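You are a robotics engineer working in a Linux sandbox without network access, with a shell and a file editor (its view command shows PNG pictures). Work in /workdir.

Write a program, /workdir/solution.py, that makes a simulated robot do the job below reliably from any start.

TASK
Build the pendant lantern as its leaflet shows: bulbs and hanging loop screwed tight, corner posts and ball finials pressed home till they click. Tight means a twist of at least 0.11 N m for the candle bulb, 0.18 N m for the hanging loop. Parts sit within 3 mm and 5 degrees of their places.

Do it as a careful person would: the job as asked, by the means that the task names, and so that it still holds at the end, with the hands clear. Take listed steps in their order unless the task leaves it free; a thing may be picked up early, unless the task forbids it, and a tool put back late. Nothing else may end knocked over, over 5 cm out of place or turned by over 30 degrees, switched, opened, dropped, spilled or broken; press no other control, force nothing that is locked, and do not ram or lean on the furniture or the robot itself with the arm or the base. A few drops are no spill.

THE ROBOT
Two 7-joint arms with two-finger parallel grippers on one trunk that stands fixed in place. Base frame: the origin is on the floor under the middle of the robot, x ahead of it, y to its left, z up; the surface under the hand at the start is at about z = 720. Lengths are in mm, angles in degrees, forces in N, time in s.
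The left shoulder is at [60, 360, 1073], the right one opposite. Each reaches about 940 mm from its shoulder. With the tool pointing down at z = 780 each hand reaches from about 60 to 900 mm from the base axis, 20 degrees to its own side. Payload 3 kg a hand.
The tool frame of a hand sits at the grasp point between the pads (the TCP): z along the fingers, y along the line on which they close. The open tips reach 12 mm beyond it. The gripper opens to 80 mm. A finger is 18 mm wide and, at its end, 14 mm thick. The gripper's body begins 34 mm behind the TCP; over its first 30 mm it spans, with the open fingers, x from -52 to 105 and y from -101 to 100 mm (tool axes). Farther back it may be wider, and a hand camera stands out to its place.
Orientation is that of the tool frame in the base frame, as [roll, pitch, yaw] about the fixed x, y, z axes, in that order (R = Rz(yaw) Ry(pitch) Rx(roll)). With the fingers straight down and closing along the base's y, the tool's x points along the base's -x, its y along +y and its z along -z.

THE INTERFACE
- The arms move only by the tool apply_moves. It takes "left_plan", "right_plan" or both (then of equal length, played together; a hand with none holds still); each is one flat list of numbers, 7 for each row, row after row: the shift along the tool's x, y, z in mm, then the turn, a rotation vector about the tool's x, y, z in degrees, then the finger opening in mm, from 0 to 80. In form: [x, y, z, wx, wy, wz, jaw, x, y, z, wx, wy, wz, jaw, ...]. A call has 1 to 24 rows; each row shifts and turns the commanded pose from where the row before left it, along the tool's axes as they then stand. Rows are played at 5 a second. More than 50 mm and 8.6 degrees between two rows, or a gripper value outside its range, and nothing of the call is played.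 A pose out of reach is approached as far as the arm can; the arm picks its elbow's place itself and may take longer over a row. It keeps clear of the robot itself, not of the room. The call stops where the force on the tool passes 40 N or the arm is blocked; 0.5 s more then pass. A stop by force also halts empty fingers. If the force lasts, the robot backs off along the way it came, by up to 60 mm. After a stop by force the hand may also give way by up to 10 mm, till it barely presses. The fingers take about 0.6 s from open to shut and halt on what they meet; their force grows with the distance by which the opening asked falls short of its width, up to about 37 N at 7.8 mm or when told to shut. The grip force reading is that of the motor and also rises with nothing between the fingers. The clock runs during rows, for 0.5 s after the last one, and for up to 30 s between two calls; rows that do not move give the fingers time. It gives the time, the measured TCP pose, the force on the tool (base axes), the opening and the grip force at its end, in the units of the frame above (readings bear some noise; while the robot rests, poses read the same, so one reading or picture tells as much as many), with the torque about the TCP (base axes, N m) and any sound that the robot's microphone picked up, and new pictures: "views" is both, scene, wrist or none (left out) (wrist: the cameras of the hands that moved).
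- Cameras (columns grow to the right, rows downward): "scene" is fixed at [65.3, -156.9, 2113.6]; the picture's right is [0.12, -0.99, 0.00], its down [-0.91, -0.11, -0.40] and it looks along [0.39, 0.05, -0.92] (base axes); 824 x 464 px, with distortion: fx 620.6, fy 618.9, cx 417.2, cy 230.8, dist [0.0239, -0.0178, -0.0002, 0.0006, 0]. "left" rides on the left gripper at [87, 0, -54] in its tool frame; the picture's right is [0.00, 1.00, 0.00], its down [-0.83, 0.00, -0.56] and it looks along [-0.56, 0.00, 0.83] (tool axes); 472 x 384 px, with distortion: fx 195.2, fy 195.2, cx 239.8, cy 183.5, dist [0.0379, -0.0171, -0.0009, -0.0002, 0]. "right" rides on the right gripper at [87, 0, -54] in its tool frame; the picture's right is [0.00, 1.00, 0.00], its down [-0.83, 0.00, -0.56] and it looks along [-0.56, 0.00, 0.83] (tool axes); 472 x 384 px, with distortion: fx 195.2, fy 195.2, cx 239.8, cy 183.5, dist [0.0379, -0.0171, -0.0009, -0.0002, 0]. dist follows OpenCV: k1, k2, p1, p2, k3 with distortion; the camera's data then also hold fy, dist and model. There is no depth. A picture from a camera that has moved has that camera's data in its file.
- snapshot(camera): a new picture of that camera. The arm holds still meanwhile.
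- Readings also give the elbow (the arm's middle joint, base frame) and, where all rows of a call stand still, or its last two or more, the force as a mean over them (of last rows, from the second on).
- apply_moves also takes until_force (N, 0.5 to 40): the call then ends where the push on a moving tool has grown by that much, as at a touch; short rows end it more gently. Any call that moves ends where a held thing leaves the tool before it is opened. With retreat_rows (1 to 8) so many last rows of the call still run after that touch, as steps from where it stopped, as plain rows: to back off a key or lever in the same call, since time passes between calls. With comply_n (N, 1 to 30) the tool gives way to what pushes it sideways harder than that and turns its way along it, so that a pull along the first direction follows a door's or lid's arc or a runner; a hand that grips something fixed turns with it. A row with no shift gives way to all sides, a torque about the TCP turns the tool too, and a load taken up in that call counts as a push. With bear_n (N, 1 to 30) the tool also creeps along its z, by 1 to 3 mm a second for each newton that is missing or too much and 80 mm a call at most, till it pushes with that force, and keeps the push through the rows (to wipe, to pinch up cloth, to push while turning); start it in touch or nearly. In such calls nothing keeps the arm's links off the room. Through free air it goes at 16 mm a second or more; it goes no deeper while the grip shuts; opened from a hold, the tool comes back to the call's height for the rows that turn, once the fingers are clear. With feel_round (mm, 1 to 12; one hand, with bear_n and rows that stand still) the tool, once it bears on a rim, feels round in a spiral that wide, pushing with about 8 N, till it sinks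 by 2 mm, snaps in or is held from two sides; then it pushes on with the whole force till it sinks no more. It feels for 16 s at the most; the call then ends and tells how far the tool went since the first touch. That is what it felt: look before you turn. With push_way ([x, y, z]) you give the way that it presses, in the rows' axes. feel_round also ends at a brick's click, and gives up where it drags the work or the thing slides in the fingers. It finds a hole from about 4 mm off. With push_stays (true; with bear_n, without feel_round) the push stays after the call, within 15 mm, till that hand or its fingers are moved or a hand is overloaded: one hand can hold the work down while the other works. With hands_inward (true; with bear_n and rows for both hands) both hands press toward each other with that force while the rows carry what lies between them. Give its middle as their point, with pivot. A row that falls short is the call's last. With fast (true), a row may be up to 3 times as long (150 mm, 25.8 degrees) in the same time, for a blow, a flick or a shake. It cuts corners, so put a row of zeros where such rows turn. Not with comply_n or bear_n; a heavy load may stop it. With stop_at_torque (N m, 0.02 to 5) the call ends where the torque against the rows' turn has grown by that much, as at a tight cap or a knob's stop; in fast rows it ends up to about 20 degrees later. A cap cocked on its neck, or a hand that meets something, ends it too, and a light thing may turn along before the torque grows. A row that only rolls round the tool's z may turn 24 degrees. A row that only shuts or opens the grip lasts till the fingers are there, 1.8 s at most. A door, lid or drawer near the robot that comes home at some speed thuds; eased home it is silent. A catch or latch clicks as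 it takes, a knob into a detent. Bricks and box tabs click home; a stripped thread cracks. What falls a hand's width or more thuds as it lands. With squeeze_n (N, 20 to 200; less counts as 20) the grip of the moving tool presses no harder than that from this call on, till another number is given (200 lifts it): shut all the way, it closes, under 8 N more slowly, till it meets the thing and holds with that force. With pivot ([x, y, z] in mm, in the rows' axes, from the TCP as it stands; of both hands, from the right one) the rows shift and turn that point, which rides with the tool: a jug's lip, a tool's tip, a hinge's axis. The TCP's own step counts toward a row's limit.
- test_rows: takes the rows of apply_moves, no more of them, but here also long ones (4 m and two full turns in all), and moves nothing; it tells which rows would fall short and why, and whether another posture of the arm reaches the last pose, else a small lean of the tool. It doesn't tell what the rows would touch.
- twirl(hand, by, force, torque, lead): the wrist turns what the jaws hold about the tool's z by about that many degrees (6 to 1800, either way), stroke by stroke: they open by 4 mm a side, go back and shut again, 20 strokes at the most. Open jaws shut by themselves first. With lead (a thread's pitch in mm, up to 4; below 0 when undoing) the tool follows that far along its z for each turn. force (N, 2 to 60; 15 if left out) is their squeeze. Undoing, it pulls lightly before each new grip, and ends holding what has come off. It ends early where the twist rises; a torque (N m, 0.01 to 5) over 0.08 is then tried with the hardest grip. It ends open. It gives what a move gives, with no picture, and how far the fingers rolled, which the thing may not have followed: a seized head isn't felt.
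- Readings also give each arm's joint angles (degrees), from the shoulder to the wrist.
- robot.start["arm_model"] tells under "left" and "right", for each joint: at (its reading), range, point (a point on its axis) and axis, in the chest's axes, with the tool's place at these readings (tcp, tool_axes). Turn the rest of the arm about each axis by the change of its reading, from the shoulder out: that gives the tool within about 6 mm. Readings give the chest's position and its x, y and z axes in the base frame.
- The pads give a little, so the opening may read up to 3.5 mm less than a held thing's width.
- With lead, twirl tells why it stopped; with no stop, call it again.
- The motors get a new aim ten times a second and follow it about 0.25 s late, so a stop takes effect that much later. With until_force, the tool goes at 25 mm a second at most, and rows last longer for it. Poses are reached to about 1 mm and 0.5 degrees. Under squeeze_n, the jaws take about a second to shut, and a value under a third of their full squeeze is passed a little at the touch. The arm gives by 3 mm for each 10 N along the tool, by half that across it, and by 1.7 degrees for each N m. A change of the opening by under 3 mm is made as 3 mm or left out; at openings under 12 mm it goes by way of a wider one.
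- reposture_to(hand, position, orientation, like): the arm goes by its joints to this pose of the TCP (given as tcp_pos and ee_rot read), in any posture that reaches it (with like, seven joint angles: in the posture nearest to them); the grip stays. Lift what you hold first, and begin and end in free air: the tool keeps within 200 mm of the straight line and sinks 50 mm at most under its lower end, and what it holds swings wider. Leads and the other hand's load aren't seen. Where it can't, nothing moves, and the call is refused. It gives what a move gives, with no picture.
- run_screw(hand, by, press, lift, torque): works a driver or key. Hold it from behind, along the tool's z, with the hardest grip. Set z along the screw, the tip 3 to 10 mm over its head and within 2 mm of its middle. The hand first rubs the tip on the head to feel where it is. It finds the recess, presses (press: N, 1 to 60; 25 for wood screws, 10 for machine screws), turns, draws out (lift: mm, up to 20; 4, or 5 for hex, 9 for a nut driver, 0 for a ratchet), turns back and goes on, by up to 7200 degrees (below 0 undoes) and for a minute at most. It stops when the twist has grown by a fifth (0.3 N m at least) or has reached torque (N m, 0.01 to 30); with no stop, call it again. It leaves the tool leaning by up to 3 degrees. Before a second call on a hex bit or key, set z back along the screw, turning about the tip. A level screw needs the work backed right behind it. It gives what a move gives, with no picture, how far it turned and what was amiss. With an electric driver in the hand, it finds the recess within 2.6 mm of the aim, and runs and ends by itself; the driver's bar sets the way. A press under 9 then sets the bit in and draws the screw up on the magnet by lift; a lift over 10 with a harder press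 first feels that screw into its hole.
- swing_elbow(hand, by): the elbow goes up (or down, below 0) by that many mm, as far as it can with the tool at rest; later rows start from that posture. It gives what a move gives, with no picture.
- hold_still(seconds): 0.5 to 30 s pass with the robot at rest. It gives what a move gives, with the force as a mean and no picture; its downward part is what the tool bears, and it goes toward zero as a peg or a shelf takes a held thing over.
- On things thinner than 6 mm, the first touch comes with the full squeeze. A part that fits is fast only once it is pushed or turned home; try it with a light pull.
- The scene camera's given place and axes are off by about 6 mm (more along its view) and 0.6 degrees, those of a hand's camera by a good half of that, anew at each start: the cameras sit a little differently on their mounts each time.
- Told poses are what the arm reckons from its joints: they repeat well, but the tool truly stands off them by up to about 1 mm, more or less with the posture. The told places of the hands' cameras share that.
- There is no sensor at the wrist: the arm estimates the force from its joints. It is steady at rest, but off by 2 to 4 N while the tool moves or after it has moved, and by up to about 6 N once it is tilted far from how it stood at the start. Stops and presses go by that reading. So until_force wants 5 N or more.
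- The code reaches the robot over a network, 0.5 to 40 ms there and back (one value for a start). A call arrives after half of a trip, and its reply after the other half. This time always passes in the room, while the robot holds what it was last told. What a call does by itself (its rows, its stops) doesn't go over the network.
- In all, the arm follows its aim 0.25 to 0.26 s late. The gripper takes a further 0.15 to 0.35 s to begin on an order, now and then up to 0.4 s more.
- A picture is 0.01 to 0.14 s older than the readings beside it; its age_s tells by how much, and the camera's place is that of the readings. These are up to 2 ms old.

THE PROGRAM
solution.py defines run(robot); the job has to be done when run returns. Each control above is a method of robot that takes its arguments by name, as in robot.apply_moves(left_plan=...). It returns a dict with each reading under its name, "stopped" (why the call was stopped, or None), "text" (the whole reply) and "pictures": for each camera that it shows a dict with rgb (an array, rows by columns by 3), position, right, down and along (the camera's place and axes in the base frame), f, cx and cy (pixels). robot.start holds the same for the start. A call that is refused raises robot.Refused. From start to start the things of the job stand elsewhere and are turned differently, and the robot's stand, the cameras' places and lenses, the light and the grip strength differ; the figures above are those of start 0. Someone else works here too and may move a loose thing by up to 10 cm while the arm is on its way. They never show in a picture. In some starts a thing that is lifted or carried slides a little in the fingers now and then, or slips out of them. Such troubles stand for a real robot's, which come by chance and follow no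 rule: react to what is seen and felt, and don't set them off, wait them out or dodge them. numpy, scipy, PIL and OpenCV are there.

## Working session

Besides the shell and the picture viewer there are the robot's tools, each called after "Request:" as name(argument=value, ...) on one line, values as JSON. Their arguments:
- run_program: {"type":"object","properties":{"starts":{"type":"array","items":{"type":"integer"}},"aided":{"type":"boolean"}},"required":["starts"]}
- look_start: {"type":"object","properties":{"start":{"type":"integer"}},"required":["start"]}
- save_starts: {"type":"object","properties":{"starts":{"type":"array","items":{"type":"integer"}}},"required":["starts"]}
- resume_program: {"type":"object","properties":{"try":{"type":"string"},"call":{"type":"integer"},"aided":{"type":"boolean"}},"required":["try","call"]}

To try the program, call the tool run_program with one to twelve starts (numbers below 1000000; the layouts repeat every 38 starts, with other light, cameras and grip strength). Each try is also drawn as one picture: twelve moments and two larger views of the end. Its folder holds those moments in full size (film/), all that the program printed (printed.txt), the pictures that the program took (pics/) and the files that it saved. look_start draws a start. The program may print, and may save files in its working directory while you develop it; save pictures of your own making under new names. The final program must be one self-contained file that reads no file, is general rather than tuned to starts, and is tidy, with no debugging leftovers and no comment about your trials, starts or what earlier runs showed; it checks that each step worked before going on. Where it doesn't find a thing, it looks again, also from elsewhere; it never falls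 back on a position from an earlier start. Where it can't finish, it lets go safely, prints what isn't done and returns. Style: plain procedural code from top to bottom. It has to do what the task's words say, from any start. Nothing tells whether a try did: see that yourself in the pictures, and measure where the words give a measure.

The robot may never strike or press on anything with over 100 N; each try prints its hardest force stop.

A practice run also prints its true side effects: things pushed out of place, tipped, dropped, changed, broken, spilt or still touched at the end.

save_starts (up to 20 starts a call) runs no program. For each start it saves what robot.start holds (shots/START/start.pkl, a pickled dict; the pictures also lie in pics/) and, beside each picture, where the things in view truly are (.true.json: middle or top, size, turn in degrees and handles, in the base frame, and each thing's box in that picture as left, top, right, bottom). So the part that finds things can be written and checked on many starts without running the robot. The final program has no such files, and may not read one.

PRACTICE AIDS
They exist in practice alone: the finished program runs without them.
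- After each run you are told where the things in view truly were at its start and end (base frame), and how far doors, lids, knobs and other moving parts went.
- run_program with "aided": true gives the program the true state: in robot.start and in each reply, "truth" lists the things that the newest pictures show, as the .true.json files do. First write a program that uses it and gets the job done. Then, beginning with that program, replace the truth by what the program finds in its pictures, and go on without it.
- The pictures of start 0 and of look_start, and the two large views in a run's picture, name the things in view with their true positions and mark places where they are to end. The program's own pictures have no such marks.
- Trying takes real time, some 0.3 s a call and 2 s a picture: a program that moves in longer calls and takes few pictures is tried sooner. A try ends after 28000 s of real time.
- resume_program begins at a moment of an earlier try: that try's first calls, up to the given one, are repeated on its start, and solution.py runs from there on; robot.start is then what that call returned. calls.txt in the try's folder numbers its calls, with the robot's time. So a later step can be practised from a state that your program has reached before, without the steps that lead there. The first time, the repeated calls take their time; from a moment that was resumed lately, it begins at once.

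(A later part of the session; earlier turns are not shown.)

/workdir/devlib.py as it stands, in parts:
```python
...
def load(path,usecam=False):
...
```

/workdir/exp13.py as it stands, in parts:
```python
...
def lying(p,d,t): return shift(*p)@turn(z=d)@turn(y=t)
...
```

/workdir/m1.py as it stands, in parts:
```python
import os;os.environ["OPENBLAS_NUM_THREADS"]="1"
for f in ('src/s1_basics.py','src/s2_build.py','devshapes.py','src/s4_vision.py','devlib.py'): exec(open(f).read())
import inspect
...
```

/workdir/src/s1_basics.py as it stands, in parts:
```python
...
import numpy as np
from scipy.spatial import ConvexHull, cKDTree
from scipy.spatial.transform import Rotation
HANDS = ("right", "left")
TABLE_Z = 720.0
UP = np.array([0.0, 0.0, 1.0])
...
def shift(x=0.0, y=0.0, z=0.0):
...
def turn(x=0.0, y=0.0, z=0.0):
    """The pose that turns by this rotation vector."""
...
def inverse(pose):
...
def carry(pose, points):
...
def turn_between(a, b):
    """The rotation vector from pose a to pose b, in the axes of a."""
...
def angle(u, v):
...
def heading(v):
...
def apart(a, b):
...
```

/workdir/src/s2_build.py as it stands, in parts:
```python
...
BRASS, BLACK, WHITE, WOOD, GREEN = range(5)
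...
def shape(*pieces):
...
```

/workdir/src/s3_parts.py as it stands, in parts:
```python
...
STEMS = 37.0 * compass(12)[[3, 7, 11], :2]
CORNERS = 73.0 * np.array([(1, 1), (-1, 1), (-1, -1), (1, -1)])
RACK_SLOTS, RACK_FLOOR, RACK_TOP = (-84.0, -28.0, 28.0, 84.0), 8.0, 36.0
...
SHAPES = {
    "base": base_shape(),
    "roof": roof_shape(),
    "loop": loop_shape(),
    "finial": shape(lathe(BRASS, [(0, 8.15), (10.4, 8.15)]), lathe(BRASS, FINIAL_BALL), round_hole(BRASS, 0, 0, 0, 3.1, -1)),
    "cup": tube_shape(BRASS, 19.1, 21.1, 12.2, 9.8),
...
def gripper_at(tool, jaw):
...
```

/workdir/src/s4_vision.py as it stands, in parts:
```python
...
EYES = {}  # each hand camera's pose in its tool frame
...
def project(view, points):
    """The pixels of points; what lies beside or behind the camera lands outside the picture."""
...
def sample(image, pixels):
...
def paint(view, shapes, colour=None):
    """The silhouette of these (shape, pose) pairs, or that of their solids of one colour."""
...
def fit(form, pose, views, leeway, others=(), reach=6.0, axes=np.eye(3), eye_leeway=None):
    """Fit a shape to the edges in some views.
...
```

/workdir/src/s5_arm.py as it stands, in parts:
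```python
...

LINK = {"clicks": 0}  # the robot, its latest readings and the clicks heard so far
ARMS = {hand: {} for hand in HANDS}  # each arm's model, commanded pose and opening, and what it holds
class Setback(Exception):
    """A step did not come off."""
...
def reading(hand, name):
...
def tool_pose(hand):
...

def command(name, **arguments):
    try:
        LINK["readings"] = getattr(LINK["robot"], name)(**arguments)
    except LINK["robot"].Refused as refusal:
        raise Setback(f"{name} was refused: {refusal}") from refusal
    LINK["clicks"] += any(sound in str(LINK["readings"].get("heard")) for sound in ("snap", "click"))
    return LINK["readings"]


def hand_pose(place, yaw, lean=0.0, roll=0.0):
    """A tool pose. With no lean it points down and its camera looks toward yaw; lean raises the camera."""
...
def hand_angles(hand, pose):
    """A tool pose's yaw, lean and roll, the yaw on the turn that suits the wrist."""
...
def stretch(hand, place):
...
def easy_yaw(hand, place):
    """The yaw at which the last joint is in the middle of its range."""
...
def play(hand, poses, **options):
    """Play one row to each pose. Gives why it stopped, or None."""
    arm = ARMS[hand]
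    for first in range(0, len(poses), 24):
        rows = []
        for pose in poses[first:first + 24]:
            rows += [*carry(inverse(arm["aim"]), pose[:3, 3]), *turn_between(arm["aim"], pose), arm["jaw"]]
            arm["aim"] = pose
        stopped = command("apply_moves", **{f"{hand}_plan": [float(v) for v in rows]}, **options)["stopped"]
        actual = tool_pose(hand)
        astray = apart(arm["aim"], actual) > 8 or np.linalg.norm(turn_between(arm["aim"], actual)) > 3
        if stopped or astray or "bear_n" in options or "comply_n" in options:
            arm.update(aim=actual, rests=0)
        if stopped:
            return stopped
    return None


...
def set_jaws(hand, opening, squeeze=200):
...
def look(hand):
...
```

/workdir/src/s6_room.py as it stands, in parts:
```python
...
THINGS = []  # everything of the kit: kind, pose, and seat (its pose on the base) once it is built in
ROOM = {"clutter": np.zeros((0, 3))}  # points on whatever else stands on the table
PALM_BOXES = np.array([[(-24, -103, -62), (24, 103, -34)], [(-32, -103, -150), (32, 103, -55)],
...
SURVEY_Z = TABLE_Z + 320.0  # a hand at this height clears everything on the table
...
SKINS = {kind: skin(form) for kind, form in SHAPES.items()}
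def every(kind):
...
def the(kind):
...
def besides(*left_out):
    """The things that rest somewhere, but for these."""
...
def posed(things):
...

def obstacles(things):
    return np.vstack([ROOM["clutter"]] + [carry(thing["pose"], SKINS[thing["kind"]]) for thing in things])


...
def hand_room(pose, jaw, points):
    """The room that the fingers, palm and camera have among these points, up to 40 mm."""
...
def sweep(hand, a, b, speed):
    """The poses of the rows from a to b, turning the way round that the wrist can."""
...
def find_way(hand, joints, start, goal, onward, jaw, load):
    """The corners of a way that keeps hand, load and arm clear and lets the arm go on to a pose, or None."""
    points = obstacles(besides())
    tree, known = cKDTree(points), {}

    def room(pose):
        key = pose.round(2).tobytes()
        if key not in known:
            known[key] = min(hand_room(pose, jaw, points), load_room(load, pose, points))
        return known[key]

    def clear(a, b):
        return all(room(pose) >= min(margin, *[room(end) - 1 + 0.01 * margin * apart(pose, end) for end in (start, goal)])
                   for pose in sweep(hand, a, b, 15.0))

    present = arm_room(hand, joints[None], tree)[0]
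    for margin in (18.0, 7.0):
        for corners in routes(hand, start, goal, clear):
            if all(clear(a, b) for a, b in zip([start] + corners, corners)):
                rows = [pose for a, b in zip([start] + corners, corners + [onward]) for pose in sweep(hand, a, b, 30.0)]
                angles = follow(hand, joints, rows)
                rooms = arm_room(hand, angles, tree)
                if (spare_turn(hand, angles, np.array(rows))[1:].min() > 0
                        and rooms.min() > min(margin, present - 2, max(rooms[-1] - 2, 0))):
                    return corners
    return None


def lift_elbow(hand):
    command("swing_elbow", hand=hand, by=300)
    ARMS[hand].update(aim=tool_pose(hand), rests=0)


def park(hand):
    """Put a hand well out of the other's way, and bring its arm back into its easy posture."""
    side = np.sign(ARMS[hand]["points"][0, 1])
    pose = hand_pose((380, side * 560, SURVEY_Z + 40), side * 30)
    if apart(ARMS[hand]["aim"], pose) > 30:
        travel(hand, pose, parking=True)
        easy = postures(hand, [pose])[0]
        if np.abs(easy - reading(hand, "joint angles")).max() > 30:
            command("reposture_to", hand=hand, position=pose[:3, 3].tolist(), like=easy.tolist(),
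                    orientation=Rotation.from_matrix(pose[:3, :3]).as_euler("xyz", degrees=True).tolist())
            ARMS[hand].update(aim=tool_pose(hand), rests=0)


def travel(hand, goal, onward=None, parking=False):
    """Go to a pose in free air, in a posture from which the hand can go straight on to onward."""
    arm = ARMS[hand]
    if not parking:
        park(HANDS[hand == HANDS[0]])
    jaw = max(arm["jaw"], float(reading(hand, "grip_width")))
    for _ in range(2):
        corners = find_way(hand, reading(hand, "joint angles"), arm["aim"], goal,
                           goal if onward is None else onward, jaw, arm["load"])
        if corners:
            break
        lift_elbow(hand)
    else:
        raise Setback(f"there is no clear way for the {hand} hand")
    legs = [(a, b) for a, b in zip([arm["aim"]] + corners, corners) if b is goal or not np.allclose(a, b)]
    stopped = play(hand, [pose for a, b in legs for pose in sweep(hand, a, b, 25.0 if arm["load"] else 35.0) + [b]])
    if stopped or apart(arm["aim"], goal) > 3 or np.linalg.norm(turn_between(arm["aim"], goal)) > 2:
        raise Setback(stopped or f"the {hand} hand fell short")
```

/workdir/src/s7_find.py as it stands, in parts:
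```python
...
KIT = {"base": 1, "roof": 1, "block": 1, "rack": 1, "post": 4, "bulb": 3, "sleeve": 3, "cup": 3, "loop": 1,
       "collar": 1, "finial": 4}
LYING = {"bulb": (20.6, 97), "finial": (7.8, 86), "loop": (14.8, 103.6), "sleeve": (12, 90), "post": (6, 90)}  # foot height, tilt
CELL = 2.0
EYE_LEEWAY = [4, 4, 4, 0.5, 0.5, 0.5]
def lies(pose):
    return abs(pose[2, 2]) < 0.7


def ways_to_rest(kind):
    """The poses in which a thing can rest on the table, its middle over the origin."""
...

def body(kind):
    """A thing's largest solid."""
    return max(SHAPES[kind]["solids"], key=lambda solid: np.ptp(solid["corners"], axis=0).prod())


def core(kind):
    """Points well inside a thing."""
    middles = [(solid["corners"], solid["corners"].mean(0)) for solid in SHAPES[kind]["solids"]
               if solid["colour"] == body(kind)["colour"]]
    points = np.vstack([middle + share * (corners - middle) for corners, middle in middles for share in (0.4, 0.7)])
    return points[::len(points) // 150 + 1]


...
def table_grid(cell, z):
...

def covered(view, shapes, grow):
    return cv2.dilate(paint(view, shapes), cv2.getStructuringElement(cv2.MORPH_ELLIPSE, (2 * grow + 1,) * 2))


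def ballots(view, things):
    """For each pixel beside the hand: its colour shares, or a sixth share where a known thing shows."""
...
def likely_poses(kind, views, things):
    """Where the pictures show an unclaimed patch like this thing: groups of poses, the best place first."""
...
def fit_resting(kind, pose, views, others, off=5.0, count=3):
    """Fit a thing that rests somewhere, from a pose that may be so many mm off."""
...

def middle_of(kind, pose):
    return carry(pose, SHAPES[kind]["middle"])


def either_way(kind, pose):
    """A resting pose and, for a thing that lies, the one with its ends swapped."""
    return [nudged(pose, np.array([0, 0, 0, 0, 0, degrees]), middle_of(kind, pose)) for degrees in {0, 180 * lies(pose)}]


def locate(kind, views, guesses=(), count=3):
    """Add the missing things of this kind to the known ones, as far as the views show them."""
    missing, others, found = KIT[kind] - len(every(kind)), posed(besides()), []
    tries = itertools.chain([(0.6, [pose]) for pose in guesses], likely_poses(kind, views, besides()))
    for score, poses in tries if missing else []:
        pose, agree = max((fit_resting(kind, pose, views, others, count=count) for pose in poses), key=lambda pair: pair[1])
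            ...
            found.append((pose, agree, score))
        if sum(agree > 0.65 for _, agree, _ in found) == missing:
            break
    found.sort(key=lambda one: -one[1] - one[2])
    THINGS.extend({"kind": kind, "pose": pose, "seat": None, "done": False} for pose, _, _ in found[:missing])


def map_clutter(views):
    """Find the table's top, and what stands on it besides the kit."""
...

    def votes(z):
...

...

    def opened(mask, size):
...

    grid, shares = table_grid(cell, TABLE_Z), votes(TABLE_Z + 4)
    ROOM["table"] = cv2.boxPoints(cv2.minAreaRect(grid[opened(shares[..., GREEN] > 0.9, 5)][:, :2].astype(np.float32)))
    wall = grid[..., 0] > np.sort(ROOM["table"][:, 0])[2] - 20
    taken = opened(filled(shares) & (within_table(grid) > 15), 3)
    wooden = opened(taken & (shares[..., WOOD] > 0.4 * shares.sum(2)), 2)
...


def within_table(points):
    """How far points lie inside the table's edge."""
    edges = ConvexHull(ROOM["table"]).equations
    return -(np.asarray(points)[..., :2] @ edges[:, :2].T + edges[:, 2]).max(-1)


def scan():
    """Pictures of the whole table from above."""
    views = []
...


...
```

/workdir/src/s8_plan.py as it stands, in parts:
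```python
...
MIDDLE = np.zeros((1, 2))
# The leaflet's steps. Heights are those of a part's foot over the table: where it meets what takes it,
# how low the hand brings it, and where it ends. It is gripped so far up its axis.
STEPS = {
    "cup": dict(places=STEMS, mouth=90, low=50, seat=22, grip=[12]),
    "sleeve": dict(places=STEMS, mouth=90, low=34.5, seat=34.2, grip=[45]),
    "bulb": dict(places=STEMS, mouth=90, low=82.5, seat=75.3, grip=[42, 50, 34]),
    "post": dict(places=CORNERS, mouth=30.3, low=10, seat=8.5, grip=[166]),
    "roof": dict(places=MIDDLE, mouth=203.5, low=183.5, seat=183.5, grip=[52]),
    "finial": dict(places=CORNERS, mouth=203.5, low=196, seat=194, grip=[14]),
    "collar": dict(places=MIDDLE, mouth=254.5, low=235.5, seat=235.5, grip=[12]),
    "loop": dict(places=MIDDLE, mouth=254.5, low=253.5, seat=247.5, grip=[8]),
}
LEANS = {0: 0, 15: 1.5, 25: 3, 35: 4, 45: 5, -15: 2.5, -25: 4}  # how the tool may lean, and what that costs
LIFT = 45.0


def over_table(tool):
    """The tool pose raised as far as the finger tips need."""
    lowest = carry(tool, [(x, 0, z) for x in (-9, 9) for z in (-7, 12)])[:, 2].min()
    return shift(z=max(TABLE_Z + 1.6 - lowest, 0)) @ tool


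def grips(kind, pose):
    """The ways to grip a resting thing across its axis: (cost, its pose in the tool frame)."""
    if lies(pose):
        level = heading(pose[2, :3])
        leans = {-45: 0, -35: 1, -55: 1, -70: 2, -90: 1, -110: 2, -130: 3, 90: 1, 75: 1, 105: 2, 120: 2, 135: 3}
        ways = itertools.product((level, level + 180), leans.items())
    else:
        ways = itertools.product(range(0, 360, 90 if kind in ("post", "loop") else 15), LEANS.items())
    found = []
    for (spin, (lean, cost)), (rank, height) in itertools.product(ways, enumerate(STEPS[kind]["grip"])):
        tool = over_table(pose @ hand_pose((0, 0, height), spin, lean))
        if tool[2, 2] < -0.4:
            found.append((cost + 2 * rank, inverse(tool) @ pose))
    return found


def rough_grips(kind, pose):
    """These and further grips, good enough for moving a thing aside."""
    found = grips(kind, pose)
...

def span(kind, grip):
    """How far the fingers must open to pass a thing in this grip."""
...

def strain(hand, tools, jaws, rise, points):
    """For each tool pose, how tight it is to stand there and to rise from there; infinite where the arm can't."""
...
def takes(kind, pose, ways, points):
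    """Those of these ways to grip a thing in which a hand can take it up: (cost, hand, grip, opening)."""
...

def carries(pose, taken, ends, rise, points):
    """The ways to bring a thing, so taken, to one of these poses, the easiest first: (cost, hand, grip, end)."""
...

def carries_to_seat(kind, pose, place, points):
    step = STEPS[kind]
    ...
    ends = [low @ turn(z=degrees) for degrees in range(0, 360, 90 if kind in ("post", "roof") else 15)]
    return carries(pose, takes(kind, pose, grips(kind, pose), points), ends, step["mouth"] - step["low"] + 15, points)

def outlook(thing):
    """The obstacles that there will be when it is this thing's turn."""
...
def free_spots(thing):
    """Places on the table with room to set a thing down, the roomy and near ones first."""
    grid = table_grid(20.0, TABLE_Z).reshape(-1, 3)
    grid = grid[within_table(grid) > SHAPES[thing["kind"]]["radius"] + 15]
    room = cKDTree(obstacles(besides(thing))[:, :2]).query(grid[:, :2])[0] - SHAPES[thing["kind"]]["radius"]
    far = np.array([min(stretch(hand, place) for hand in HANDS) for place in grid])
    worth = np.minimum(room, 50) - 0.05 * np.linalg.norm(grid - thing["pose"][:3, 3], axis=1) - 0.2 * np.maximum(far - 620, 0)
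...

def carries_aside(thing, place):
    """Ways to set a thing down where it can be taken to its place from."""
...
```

```bash
cd /workdir && cp -r src src_029 && python3 - <<'E'
def sub(p,*pairs):
    s=open(p).read()
    for a,b in pairs:
        assert s.count(a)==1,(p,a,s.count(a))
        s=s.replace(a,b)
    open(p,'w').write(s)
def between(p,a,b,new):
    s=open(p).read();i=s.index(a);j=s.index(b,i) if b else len(s)
    open(p,'w').write(s[:i]+new+s[j:])
open('ed.py','w').write('''def sub(p,*pairs):
    p='/workdir/'+p;s=open(p).read()
    for a,b in pairs:
        assert s.count(a)==1,(p,a,s.count(a))
        s=s.replace(a,b)
    open(p,'w').write(s)
def between(p,a,b,new):
    p='/workdir/'+p;s=open(p).read();i=s.index(a);j=s.index(b,i+1) if b else len(s)
    open(p,'w').write(s[:i]+new+s[j:])
''')
sub('src/s5_arm.py',
('LINK = {"clicks": 0}  # the robot, its latest readings and the clicks heard so far','LINK = {"clicked": False}  # the robot, its latest readings, and whether the part in work has clicked'),
('LINK["clicks"] += any(','LINK["clicked"] |= any('),
('''        if stopped:
            return stopped
    return None
''','''        if arm["load"] and arm["jaw"] == 0 and not holds(hand):
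            raise Setback(f"the {arm['load']['kind']} slipped out of the fingers")
        if stopped:
            return stopped
    return None
'''),
('''def command(name''','''def holds(hand):
    return reading(hand, "grip_width") > 2


def command(name'''))
sub('src/s6_room.py',
('''    def clear(a, b):
        return all(room(pose) >= min(margin, *[room(end) - 1 + 0.01 * margin * apart(pose, end) for end in (start, goal)])
                   for pose in sweep(hand, a, b, 15.0))
''','''    def inland(pose):
        return within_table(middle_of(load["kind"], pose @ load["grip"])) if load else np.inf

    def clear(a, b):
        return all(room(pose) >= min(margin, *[room(end) - 1 + 0.01 * margin * apart(pose, end) for end in (start, goal)])
                   and inland(pose) >= brink for pose in sweep(hand, a, b, 15.0))
'''),
('''    for margin in (18.0, 7.0):
''','''    for margin, brink in ((18.0, min(inland(start), inland(goal), 90) - 30), (7.0, -np.inf)):
'''),
('''    """The corners of a way that keeps hand, load and arm clear and lets the arm go on to a pose, or None."""''',
'''    """The corners of a way that keeps hand, load and arm clear and lets the arm go on to a pose, or None.

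    A load stays over the table if it can.
    """'''),
('''def obstacles(things):''','''def middle_of(kind, pose):
    return carry(pose, SHAPES[kind]["middle"])


def within_table(points):
    """How far points lie inside the table's edge."""
    return -(np.asarray(points)[..., :2] @ ROOM["edges"][:, :2].T + ROOM["edges"][:, 2]).max(-1)


def obstacles(things):'''),
('ROOM = {"clutter": np.zeros((0, 3))}  # points on whatever else stands on the table','ROOM = {"clutter": np.zeros((0, 3))}  # the table\'s edges, and whatever else stands on it'),
('        travel(hand, pose, parking=True)','        make_way(hand, pose, pose)'))
between('src/s6_room.py','def travel(',None,'''def travel(hand, goal, onward=None):
    """Go to a pose in free air, in a posture from which the hand can go straight on to onward."""
    park(HANDS[hand == HANDS[0]])
    make_way(hand, goal, goal if onward is None else onward)
''')
between('src/s6_room.py','def lift_elbow(','def park(','''def go_if_clear(hand, goal, onward):
    """Go to a pose if there is a clear way. Tells whether there was."""
    arm = ARMS[hand]
    jaw = max(arm["jaw"], float(reading(hand, "grip_width")))
    corners = find_way(hand, reading(hand, "joint angles"), arm["aim"], goal, onward, jaw, arm["load"])
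    if corners is None:
        return False
    legs = [(a, b) for a, b in zip([arm["aim"]] + corners, corners) if b is goal or not np.allclose(a, b)]
    stopped = play(hand, [pose for a, b in legs for pose in sweep(hand, a, b, 25.0 if arm["load"] else 35.0) + [b]])
    if stopped or apart(arm["aim"], goal) > 3 or np.linalg.norm(turn_between(arm["aim"], goal)) > 2:
        raise Setback(stopped or f"the {hand} hand fell short")
    return True


def make_way(hand, goal, onward):
    """Go to a pose, if need be with stops at which the elbow is lifted."""
    stops = [shift(z=60) @ goal, hand_pose([*goal[:2, 3], SURVEY_Z], hand_angles(hand, goal)[0])]
    if go_if_clear(hand, goal, onward):
        return
    for stop in [None] + stops + stops[:1]:
        if stop is None or go_if_clear(hand, stop, stop):
            command("swing_elbow", hand=hand, by=300)
            ARMS[hand].update(aim=tool_pose(hand), rests=0)
            if go_if_clear(hand, goal, onward):
                return
    raise Setback(f"there is no clear way for the {hand} hand")


''')

sub('src/s7_find.py',
('''LYING = {"bulb": (20.6, 97), "finial": (7.8, 86), "loop": (14.8, 103.6), "sleeve": (12, 90), "post": (6, 90)}  # foot height, tilt
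''','''# The height of its foot and its tilt, for each part that can lie on its side.
LYING = {"bulb": (20.6, 97), "finial": (7.8, 86), "loop": (14.8, 103.6), "sleeve": (12, 90), "post": (6, 90)}
'''),
('    return abs(pose[2, 2]) < 0.7','    return bool(abs(pose[2, 2]) < 0.7)'),
('''               if solid["colour"] == body(kind)["colour"]]''','''               if solid["colour"] == body(kind)["colour"] and bulk(solid) > 0.04 * bulk(body(kind))]'''),
('''def body(kind):
    """A thing's largest solid."""
    return max(SHAPES[kind]["solids"], key=lambda solid: np.ptp(solid["corners"], axis=0).prod())
''','''def bulk(solid):
    return np.ptp(solid["corners"], axis=0).prod()


def body(kind):
    return max(SHAPES[kind]["solids"], key=bulk)
'''),
('for share in (0.4, 0.7)])','for share in (0.15, 0.4, 0.7)])'),
('''def middle_of(kind, pose):
    return carry(pose, SHAPES[kind]["middle"])


''',''),
('''def within_table(points):
    """How far points lie inside the table's edge."""
    edges = ConvexHull(ROOM["table"]).equations
    return -(np.asarray(points)[..., :2] @ edges[:, :2].T + edges[:, 2]).max(-1)


''',''),
('''    ROOM["table"] = cv2.boxPoints(cv2.minAreaRect(grid[opened(shares[..., GREEN] > 0.9, 5)][:, :2].astype(np.float32)))
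    wall = grid[..., 0] > np.sort(ROOM["table"][:, 0])[2] - 20
''','''    table = cv2.boxPoints(cv2.minAreaRect(grid[opened(shares[..., GREEN] > 0.9, 5)][:, :2].astype(np.float32)))
    ROOM["edges"] = ConvexHull(table).equations
    wall = grid[..., 0] > np.sort(table[:, 0])[2] - 20
'''),
('"seat": None, "done": False}','"seat": None}'),
('''def covered(view, shapes, grow):
    return cv2.dilate(paint(view, shapes), cv2''','''def covered(view, shapes, grow, colour=None):
    return cv2.dilate(paint(view, shapes, colour), cv2'''))
between('src/s7_find.py','def scan():',None,'''def scan(yaw=0):
    """Pictures of the whole table from above, the cameras looking toward yaw."""
    views = []
    for hand, lanes in zip(HANDS, ((-480, -300, -120), (380, 210, 40))):
        for number, y in enumerate(lanes):
            for x, lean in ((480, 25), (680, 15))[::(-1) ** number]:
                travel(hand, hand_pose((x, y, SURVEY_Z), yaw, lean))
                if ARMS[hand]["jaw"] < 80:
                    set_jaws(hand, 80)
                views.append(look(hand))
    return views


def close_views(hand, place, yaws):
    """Close pictures of a place from as many of these sides as the arm has room for."""
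    views = []
    for yaw in yaws:
        for distance, lean in itertools.product((190, 250, 310), (10, 0, 25)):
            tool = hand_pose((0, 0, 0), easy_yaw(hand, place) + yaw, lean)
            tool[:3, 3] = place - carry(tool @ EYES[hand], distance * UP)
            if strain(hand, [tool], [80], 0, obstacles(besides()))[0] < 6:
                ARMS[hand]["jaw"] = 80.0
                travel(hand, tool)
                views.append(look(hand))
                break
    return views


def nearest_hand(place):
    return min(HANDS, key=lambda hand: stretch(hand, place))


def calibrate(hand, views):
    """Find how a camera truly sits on its hand, by looking at one large part from all round."""
    thing = min((the("base"), the("roof")), key=lambda one: stretch(hand, one["pose"][:3, 3]))
    close = close_views(hand, middle_of(thing["kind"], thing["pose"]), (-120, -40, 40, 120))
    own = close + [view for view in views if view["hand"] == hand]
    thing["pose"], agree = fit(SHAPES[thing["kind"]], thing["pose"], own, [6, 6, 0, 0, 0, 2], posed(besides(thing)), 12,
                               eye_leeway=EYE_LEEWAY)
    if agree < 0.5:
        raise Setback(f"the {hand} camera could not be calibrated")


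def first_survey():
    """Find everything on the table, and calibrate both cameras."""
    THINGS.clear()
    views = scan()
    locate("base", views, count=1)
    base = the("base")
    for hand, off in zip(HANDS, (5, 0)):
        base["pose"], _ = fit(SHAPES["base"], base["pose"], [view for view in views if view["hand"] == hand],
                              [off, off, 0, 0, 0, off], reach=8, eye_leeway=EYE_LEEWAY)
    for kind in KIT:
        locate(kind, views)
    map_clutter(views)
    for hand in reversed(HANDS):
        calibrate(hand, views)
    take_stock(views)
    ROOM["backdrops"] = [cv2.dilate(ballots(view, THINGS), np.ones((7, 7))) for view in views]


def move_base(pose):
    """Note where the base stands, and with it all that is built on it."""
    the("base")["pose"] = shift(*pose[:2, 3], TABLE_Z) @ turn(z=heading(pose[:3, 0]))
    for thing in THINGS:
        if thing["seat"] is not None:
            thing["pose"] = the("base")["pose"] @ thing["seat"]


def take_stock(views):
    """Find anew where the base and all loose things are."""
    base = the("base")
    loose = [thing for thing in besides(base) if thing["seat"] is None]
    THINGS[:] = besides(*loose)
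    built = besides(base)
    places = ([shift(*(poses[0][:2, 3] - base["pose"][:2, 3])) @ base["pose"] @ turn(z=degrees) for degrees in range(-40, 41, 10)]
              for _, poses in likely_poses("base", views, []))
    for poses in itertools.chain([[base["pose"]]], places):
        pose, agree = max((fit_resting("base", pose, views, [(SHAPES[one["kind"]], pose @ one["seat"]) for one in built], 7)
                           for pose in poses), key=lambda pair: pair[1])
        if agree > 0.55:
            move_base(pose)
            break
    else:
        raise Setback("the base is not to be seen")
    for kind in KIT:
        locate(kind, views, [thing["pose"] for thing in loose if thing["kind"] == kind])
    map_clutter(views)


# ---------------------------------------------------------------- finding a part that has strayed

def traces(kind, view, backdrop=None):
    """For each pixel: above zero where it has this thing's colour for no known reason, below zero on the table."""
    colour = body(kind)["colour"]
    own = view["colours"][..., colour] * (1 - covered(view, posed(besides()), 2, colour))
    own *= 1 if backdrop is None else backdrop[..., colour] < 0.2
    trace = (own - 2 * view["colours"][..., GREEN]) * (1 - covered(view, gripper_at(view["tool"], view["jaw"]), 8))
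    return np.pad(trace[2:-2, 2:-2], 2)


def clouds(kind, views):
    """The clouds of points that a scan shows newly in this thing's colour, the clearest first."""
    cell = 5.0
    marks = [traces(kind, view, backdrop) for view, backdrop in zip(views, ROOM["backdrops"])]
    grid = np.stack([table_grid(cell, TABLE_Z + height) for height in np.arange(5, 270, cell)])
    inside, votes = within_table(grid[0]) > 0, np.zeros(grid.shape[:3])
    for level, points in zip(votes, grid):
        for mark, view in zip(marks, views):
            coarse = project(view, cv2.resize(points, None, fx=0.5, fy=0.5)).astype(np.float32)
            level += sample(mark, cv2.resize(coarse, points.shape[1::-1])) * inside
    labels, count = ndimage.label(ndimage.binary_dilation(votes > 1.5))
    weights = ndimage.sum_labels(np.maximum(votes - 1.5, 0) ** 2, labels, np.arange(count) + 1)
    return [grid[(labels == label + 1) & (votes > max(1.5, 0.4 * votes[labels == label + 1].max()))]
            for label in np.argsort(-weights)[:4]]


def poses_over(kind, cloud, views):
    """Poses near a cloud in which a thing covers its traces in the views, each with how well it does."""
    form, dice, count, tries = SHAPES[kind], np.random.default_rng(0), 24, 60
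    marks = [cv2.GaussianBlur(traces(kind, view), (0, 0), 1.5) for view in views]
    points = dice.permutation(SKINS[kind])[:120] - form["middle"]
    places, turns = dice.choice(cloud, count), Rotation.from_quat(dice.normal(size=(count, 4)))
    for step in np.geomspace(1, 0.02, 24):
        noise = dice.normal(size=(tries, count, 6)) * step * np.linspace(0, 1, tries)[:, None, None]
        places = (places + 20 * noise[..., :3]).reshape(-1, 3)
        turns = Rotation.from_rotvec(noise[..., 3:].reshape(-1, 3)) * turns[np.tile(np.arange(count), tries)]
        spread_out = places[:, None] + points @ turns.as_matrix().transpose(0, 2, 1)
        scores = np.mean([sample(mark, project(view, spread_out)).mean(1) for mark, view in zip(marks, views)], axis=0)
        best = scores.reshape(tries, count).argmax(0) * count + np.arange(count)
        places, turns, scores = places[best], turns[best], scores[best]
    return [(score, shift(*place) @ turn(*twist) @ shift(*-form["middle"]))
            for score, place, twist in zip(scores, places, turns.as_rotvec(degrees=True))]


def identify(kind, cloud, views):
    """Add a thing that rests on or against others at a cloud, if close views show one there."""
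    found = []
    for score, pose in poses_over(kind, cloud, views):
        if score > 0.1:
            pose, agree = fit(SHAPES[kind], pose, views, [4, 4, 4, 12, 12, 12], posed(besides()), 4)
            found += [(agree + 0.3 * score, pose)] * (agree > 0.55)
    if found:
        pose = max(found, key=lambda pair: pair[0])[1]
        if lies(pose):
            step = {"post": 90, "roof": 90, "loop": 180}.get(kind, 1)
            pose = pose @ turn(z=step * round((heading(pose[2, :3]) - 90) / step))
        THINGS.append({"kind": kind, "pose": pose, "seat": None})


def missing(kind):
    return KIT[kind] - len(every(kind))


def search(kind, views):
    """Look for missing things: closely where a scan shows their colour, and then all over from other sides."""
    for cloud in clouds(kind, views):
        if missing(kind):
            close = close_views(nearest_hand(cloud.mean(0)), cloud.mean(0), (-120, -40, 40, 120))
            if len(close) > 1:
                identify(kind, cloud, close)
    for yaw in (-70, 70):
        if missing(kind):
            locate(kind, scan(yaw))
    map_clutter(views)
''')
sub('src/s7_find.py',
('''    missing, others, found = KIT[kind] - len(every(kind)), posed(besides()), []''','''    wanted, others, found = missing(kind), posed(besides()), []'''),
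('in tries if missing else []','in tries if wanted else []'),('found) == missing:','found) == wanted:'),('found[:missing])','found[:wanted])'),
('''def missing(kind):
    return KIT[kind] - len(every(kind))


''',''),
('def locate(kind','''def missing(kind):
    return KIT[kind] - len(every(kind))


def locate(kind'''))
sub('src/s1_basics.py',('from scipy.spatial import C','from scipy import ndimage\nfrom scipy.spatial import C'))

between('src/s8_plan.py','# The leaflet','def span(','''# The leaflet's steps. Heights are those of a part's foot over the table: where it meets what takes it,
# how low the hand brings it, and where it ends. It is gripped so far up its axis, standing and lying.
STEPS = {
    "cup": dict(places=STEMS, mouth=90, low=50, seat=22, standing=[12], lying=[6]),
    "sleeve": dict(places=STEMS, mouth=90, low=34.5, seat=34.2, standing=[45, 52], lying=[45, 35]),
    "bulb": dict(places=STEMS, mouth=90, low=82.5, seat=75.3, standing=[56], lying=[42, 50, 34]),
    "post": dict(places=CORNERS, mouth=30.3, low=10, seat=8.5, standing=[166], lying=[166, 135, 105, 75]),
    "roof": dict(places=MIDDLE, mouth=203.5, low=183.5, seat=183.5, standing=[52], lying=[42]),
    "finial": dict(places=CORNERS, mouth=203.5, low=196, seat=194, standing=[19], lying=[14]),
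    "collar": dict(places=MIDDLE, mouth=254.5, low=235.5, seat=235.5, standing=[12], lying=[6]),
    "loop": dict(places=MIDDLE, mouth=254.5, low=253.5, seat=247.5, standing=[43], lying=[8]),
}
# How the tool may lean from the axis of a standing and of a lying part, and what that costs.
LEANS = {0: 0, 15: 1.5, 25: 3, 35: 4, 45: 5, -15: 2.5, -25: 4}
SIDE_LEANS = {-45: 0, -35: 1, -55: 1, -70: 2, -90: 1, -110: 2, -130: 3, 90: 1, 75: 1, 65: 2, 105: 2, 120: 2, 135: 3}
LIFT = 45.0


def tool_for(kind, pose, grip):
    """The tool pose for a grip on a resting thing, raised as far as the finger tips need."""
    tool, floor = pose @ inverse(grip), carry(pose, SHAPES[kind]["corners"])[:, 2].min()
    floor = floor + 1 if floor > TABLE_Z + 4 else TABLE_Z
    lowest = carry(tool, [(x, 0, z) for x in (-9, 9) for z in (-7, 12)])[:, 2].min()
    return shift(z=max(floor + 1.6 - lowest, 0)) @ tool


def usable(kind, pose, ways):
    """The grips for those of these (cost, tool pose) pairs that come from above and keep the palm off the thing."""
    tools = [(cost, tool_for(kind, pose, inverse(tool) @ pose)) for cost, tool in ways if tool[2, 2] < -0.4]
    return [(cost, inverse(tool) @ pose) for cost, tool in tools if hand_room(tool, 80, carry(pose, SKINS[kind])) > 1]


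def grips(kind, pose):
    """The ways to grip a resting thing across its axis: (cost, its pose in the tool frame)."""
    if lies(pose):
        spins, leans, heights = (90, 270), SIDE_LEANS, STEPS[kind]["lying"]
    else:
        spins, leans, heights = range(0, 360, {"post": 90, "loop": 180}.get(kind, 15)), LEANS, STEPS[kind]["standing"]
    return usable(kind, pose, [(cost + 2 * rank, pose @ hand_pose((0, 0, height), spin, lean)) for spin in spins
                               for lean, cost in leans.items() for rank, height in enumerate(heights)])


def rough_grips(kind, pose):
    """These and further grips, good enough for moving a thing aside."""
    ways = []
    if lies(pose):
        along = heading(pose[:3, 2])
        ways += [(carry(pose, height * UP), along, off) for height in STEPS[kind]["lying"] for off in range(-30, 31, 10)]
        ways += [(middle_of(kind, pose), along + 90, off) for off in range(-20, 21, 10)]
    elif kind == "loop":
        ways += [(carry(pose, STEPS[kind]["standing"][0] * UP), heading(pose[:3, 0]), off) for off in range(-40, 41, 10)]
    tools = [(4 + (abs(lean) + 2 * abs(off)) / 10, hand_pose(place, yaw + off + side, lean))
             for place, yaw, off in ways for side in (0, 180) for lean in (-30, -25, -15, 0, 15, 25, 35, 45, 55)]
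    return grips(kind, pose) + [(cost, grip) for cost, grip in usable(kind, pose, tools) if span(kind, grip) < 58]


''')
between('src/s8_plan.py','def carries(','def carries_to_seat','''def carries(kind, pose, taken, ends, rise, points):
    """The ways to bring a thing, so taken, to one of these poses, the easiest first: (cost, hand, grip, end)."""
    found = []
    for hand in HANDS:
        pairs = [(cost, grip, jaw, end) for cost, which, grip, jaw in taken if which == hand for end in ends]
        if pairs:
            tools = [tool_for(kind, end, grip) if end[2, 3] < TABLE_Z + 25 else end @ inverse(grip) for _, grip, _, end in pairs]
            costs = strain(hand, tools, [pair[2] for pair in pairs], rise, points)
            found += [(cost + more + angle(pose[:3, :3] @ grip[1, :3], end[:3, :3] @ grip[1, :3]) / 200, hand, grip, end)
                      for (cost, grip, _, end), more in zip(pairs, costs) if more < np.inf]
    return sorted(found, key=lambda way: way[0])


''')
sub('src/s8_plan.py',('    return carries(pose, takes(kind, pose, grips(kind, pose), points), ends, step["mouth"] - step["low"] + 15, points)',
'''    taken = takes(kind, pose, grips(kind, pose), points)
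    return carries(kind, pose, taken, ends, step["mouth"] - step["low"] + 15, points)'''),
('''    grid = grid[within_table(grid) > SHAPES[thing["kind"]]["radius"] + 15]
    room = cKDTree(obstacles(besides(thing))[:, :2]).query(grid[:, :2])[0] - SHAPES[thing["kind"]]["radius"]
''','''    radius = 45 if thing["kind"] == "post" else SHAPES[thing["kind"]]["radius"]
    grid = grid[within_table(grid) > radius + 25]
    room = cKDTree(obstacles(besides(thing))[:, :2]).query(grid[:, :2])[0] - radius
'''))
between('src/s8_plan.py','def carries_aside(',None,'''def resting_places(thing, place):
    """Groups of like poses in which a thing can be set down on its way to its place, the handiest first."""
    kind, tree = thing["kind"], cKDTree(obstacles(besides(thing))[:, :2])
    if kind == "post":
        stops = [the("base")["pose"] @ shift(*corner, STEPS[kind]["low"]) for corner in CORNERS if (corner != place).any()]
        stops += [rack["pose"] @ shift(x, 0, RACK_FLOOR) for rack in every("rack") for x in RACK_SLOTS]
        yield from ([stop @ turn(z=degrees) for degrees in range(0, 360, 90)] for stop in stops
                    if all(apart(stop, post["pose"]) > 20 for post in every(kind)))
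    for spot, rest in itertools.product(free_spots(thing), ways_to_rest(kind)):
        ends = [shift(*spot[:2]) @ turn(z=degrees) @ rest for degrees in range(0, 360, 45)]
        yield [end for end in ends if tree.query(carry(end, SKINS[kind])[:, :2])[0].min() > 8
               and within_table(carry(end, SKINS[kind])).min() > 0]


def carries_aside(thing, place):
    """Ways to set a thing down where it can be taken to its place from."""
    kind, now = thing["kind"], obstacles(besides(thing))
    later = now if kind == "post" else outlook(thing)
    taken, found = sorted(takes(kind, thing["pose"], rough_grips(kind, thing["pose"]), now), key=lambda way: way[0]), []
    for ends in filter(None, resting_places(thing, place)):
        fitting = (way for way in taken if hand_room(tool_for(kind, ends[0], way[2]), way[3], now[:0]) > 1)
        ways = carries(kind, thing["pose"], list(itertools.islice(fitting, 12)), ends, LIFT, now)
        for end in ends:
            way = next((way for way in ways if way[3] is end), None)
            onward = way and carries_to_seat(kind, end, place, later)
            if onward:
                found.append((way[0] + onward[0][0], *way[1:]))
        if len(found) > 5:
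            break
    return sorted(found, key=lambda way: way[0])
''')
E
python3 -c "import scipy;print(scipy.__version__)"; cat tplan.py | head -50
```

```text
1.16.1
exec(open('m2.py').read())
import sys
def lam(g): return round(hand_angles('left',inverse(g))[1])
for n in map(int,sys.argv[1:]):
    connect(Fake(n));w=pickle.load(open(f'v/world{n}.pkl','rb'));THINGS[:]=w['THINGS'];ROOM.update(w['ROOM']);t0=time.time()
    out=['start %d base %s'%(n,the('base')['pose'][:2,3].round())]
    for t in THINGS:
        if t['kind'] in STEPS and not takes(t['kind'],t['pose'],rough_grips(t['kind'],t['pose']),outlook(t)):
            a=carries_aside(t,seat_order(t['kind'])[-1]);out.append('EARLY %s %s %s'%(t['kind'],t['pose'][:2,3].round(),'%.0f'%a[0][0] if a else 'NONE'))
            if a: t['pose']=a[0][3]
    for k in STEPS:
        for pl in seat_order(k):
            loose=[t for t in every(k) if t['seat'] is None]
            ws=[(w[0],t,w) for t in loose for w in carries_to_seat(k,t['pose'],pl,obstacles(besides(t)))[:1]]
            if ws: c,t,w=min(ws,key=lambda x:x[0]);out.append('%s %s%d:%.0f'%(k[:2],w[1][0],lam(w[2]),c))
            else:
                for t in loose:
                    a=carries_aside(t,pl)
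                    if a: break
                out.append('ASIDE %s %s %s'%(k,t['pose'][:2,3].round(),'%s%d:%.0f'%(a[0][1][0],lam(a[0][2]),a[0][0]) if a else 'NONE'))
            t['seat']=shift(*pl,STEPS[k]['seat']);t['pose']=the('base')['pose']@t['seat']
    print(' | '.join(out),'t%.0f'%(time.time()-t0),flush=True)
```

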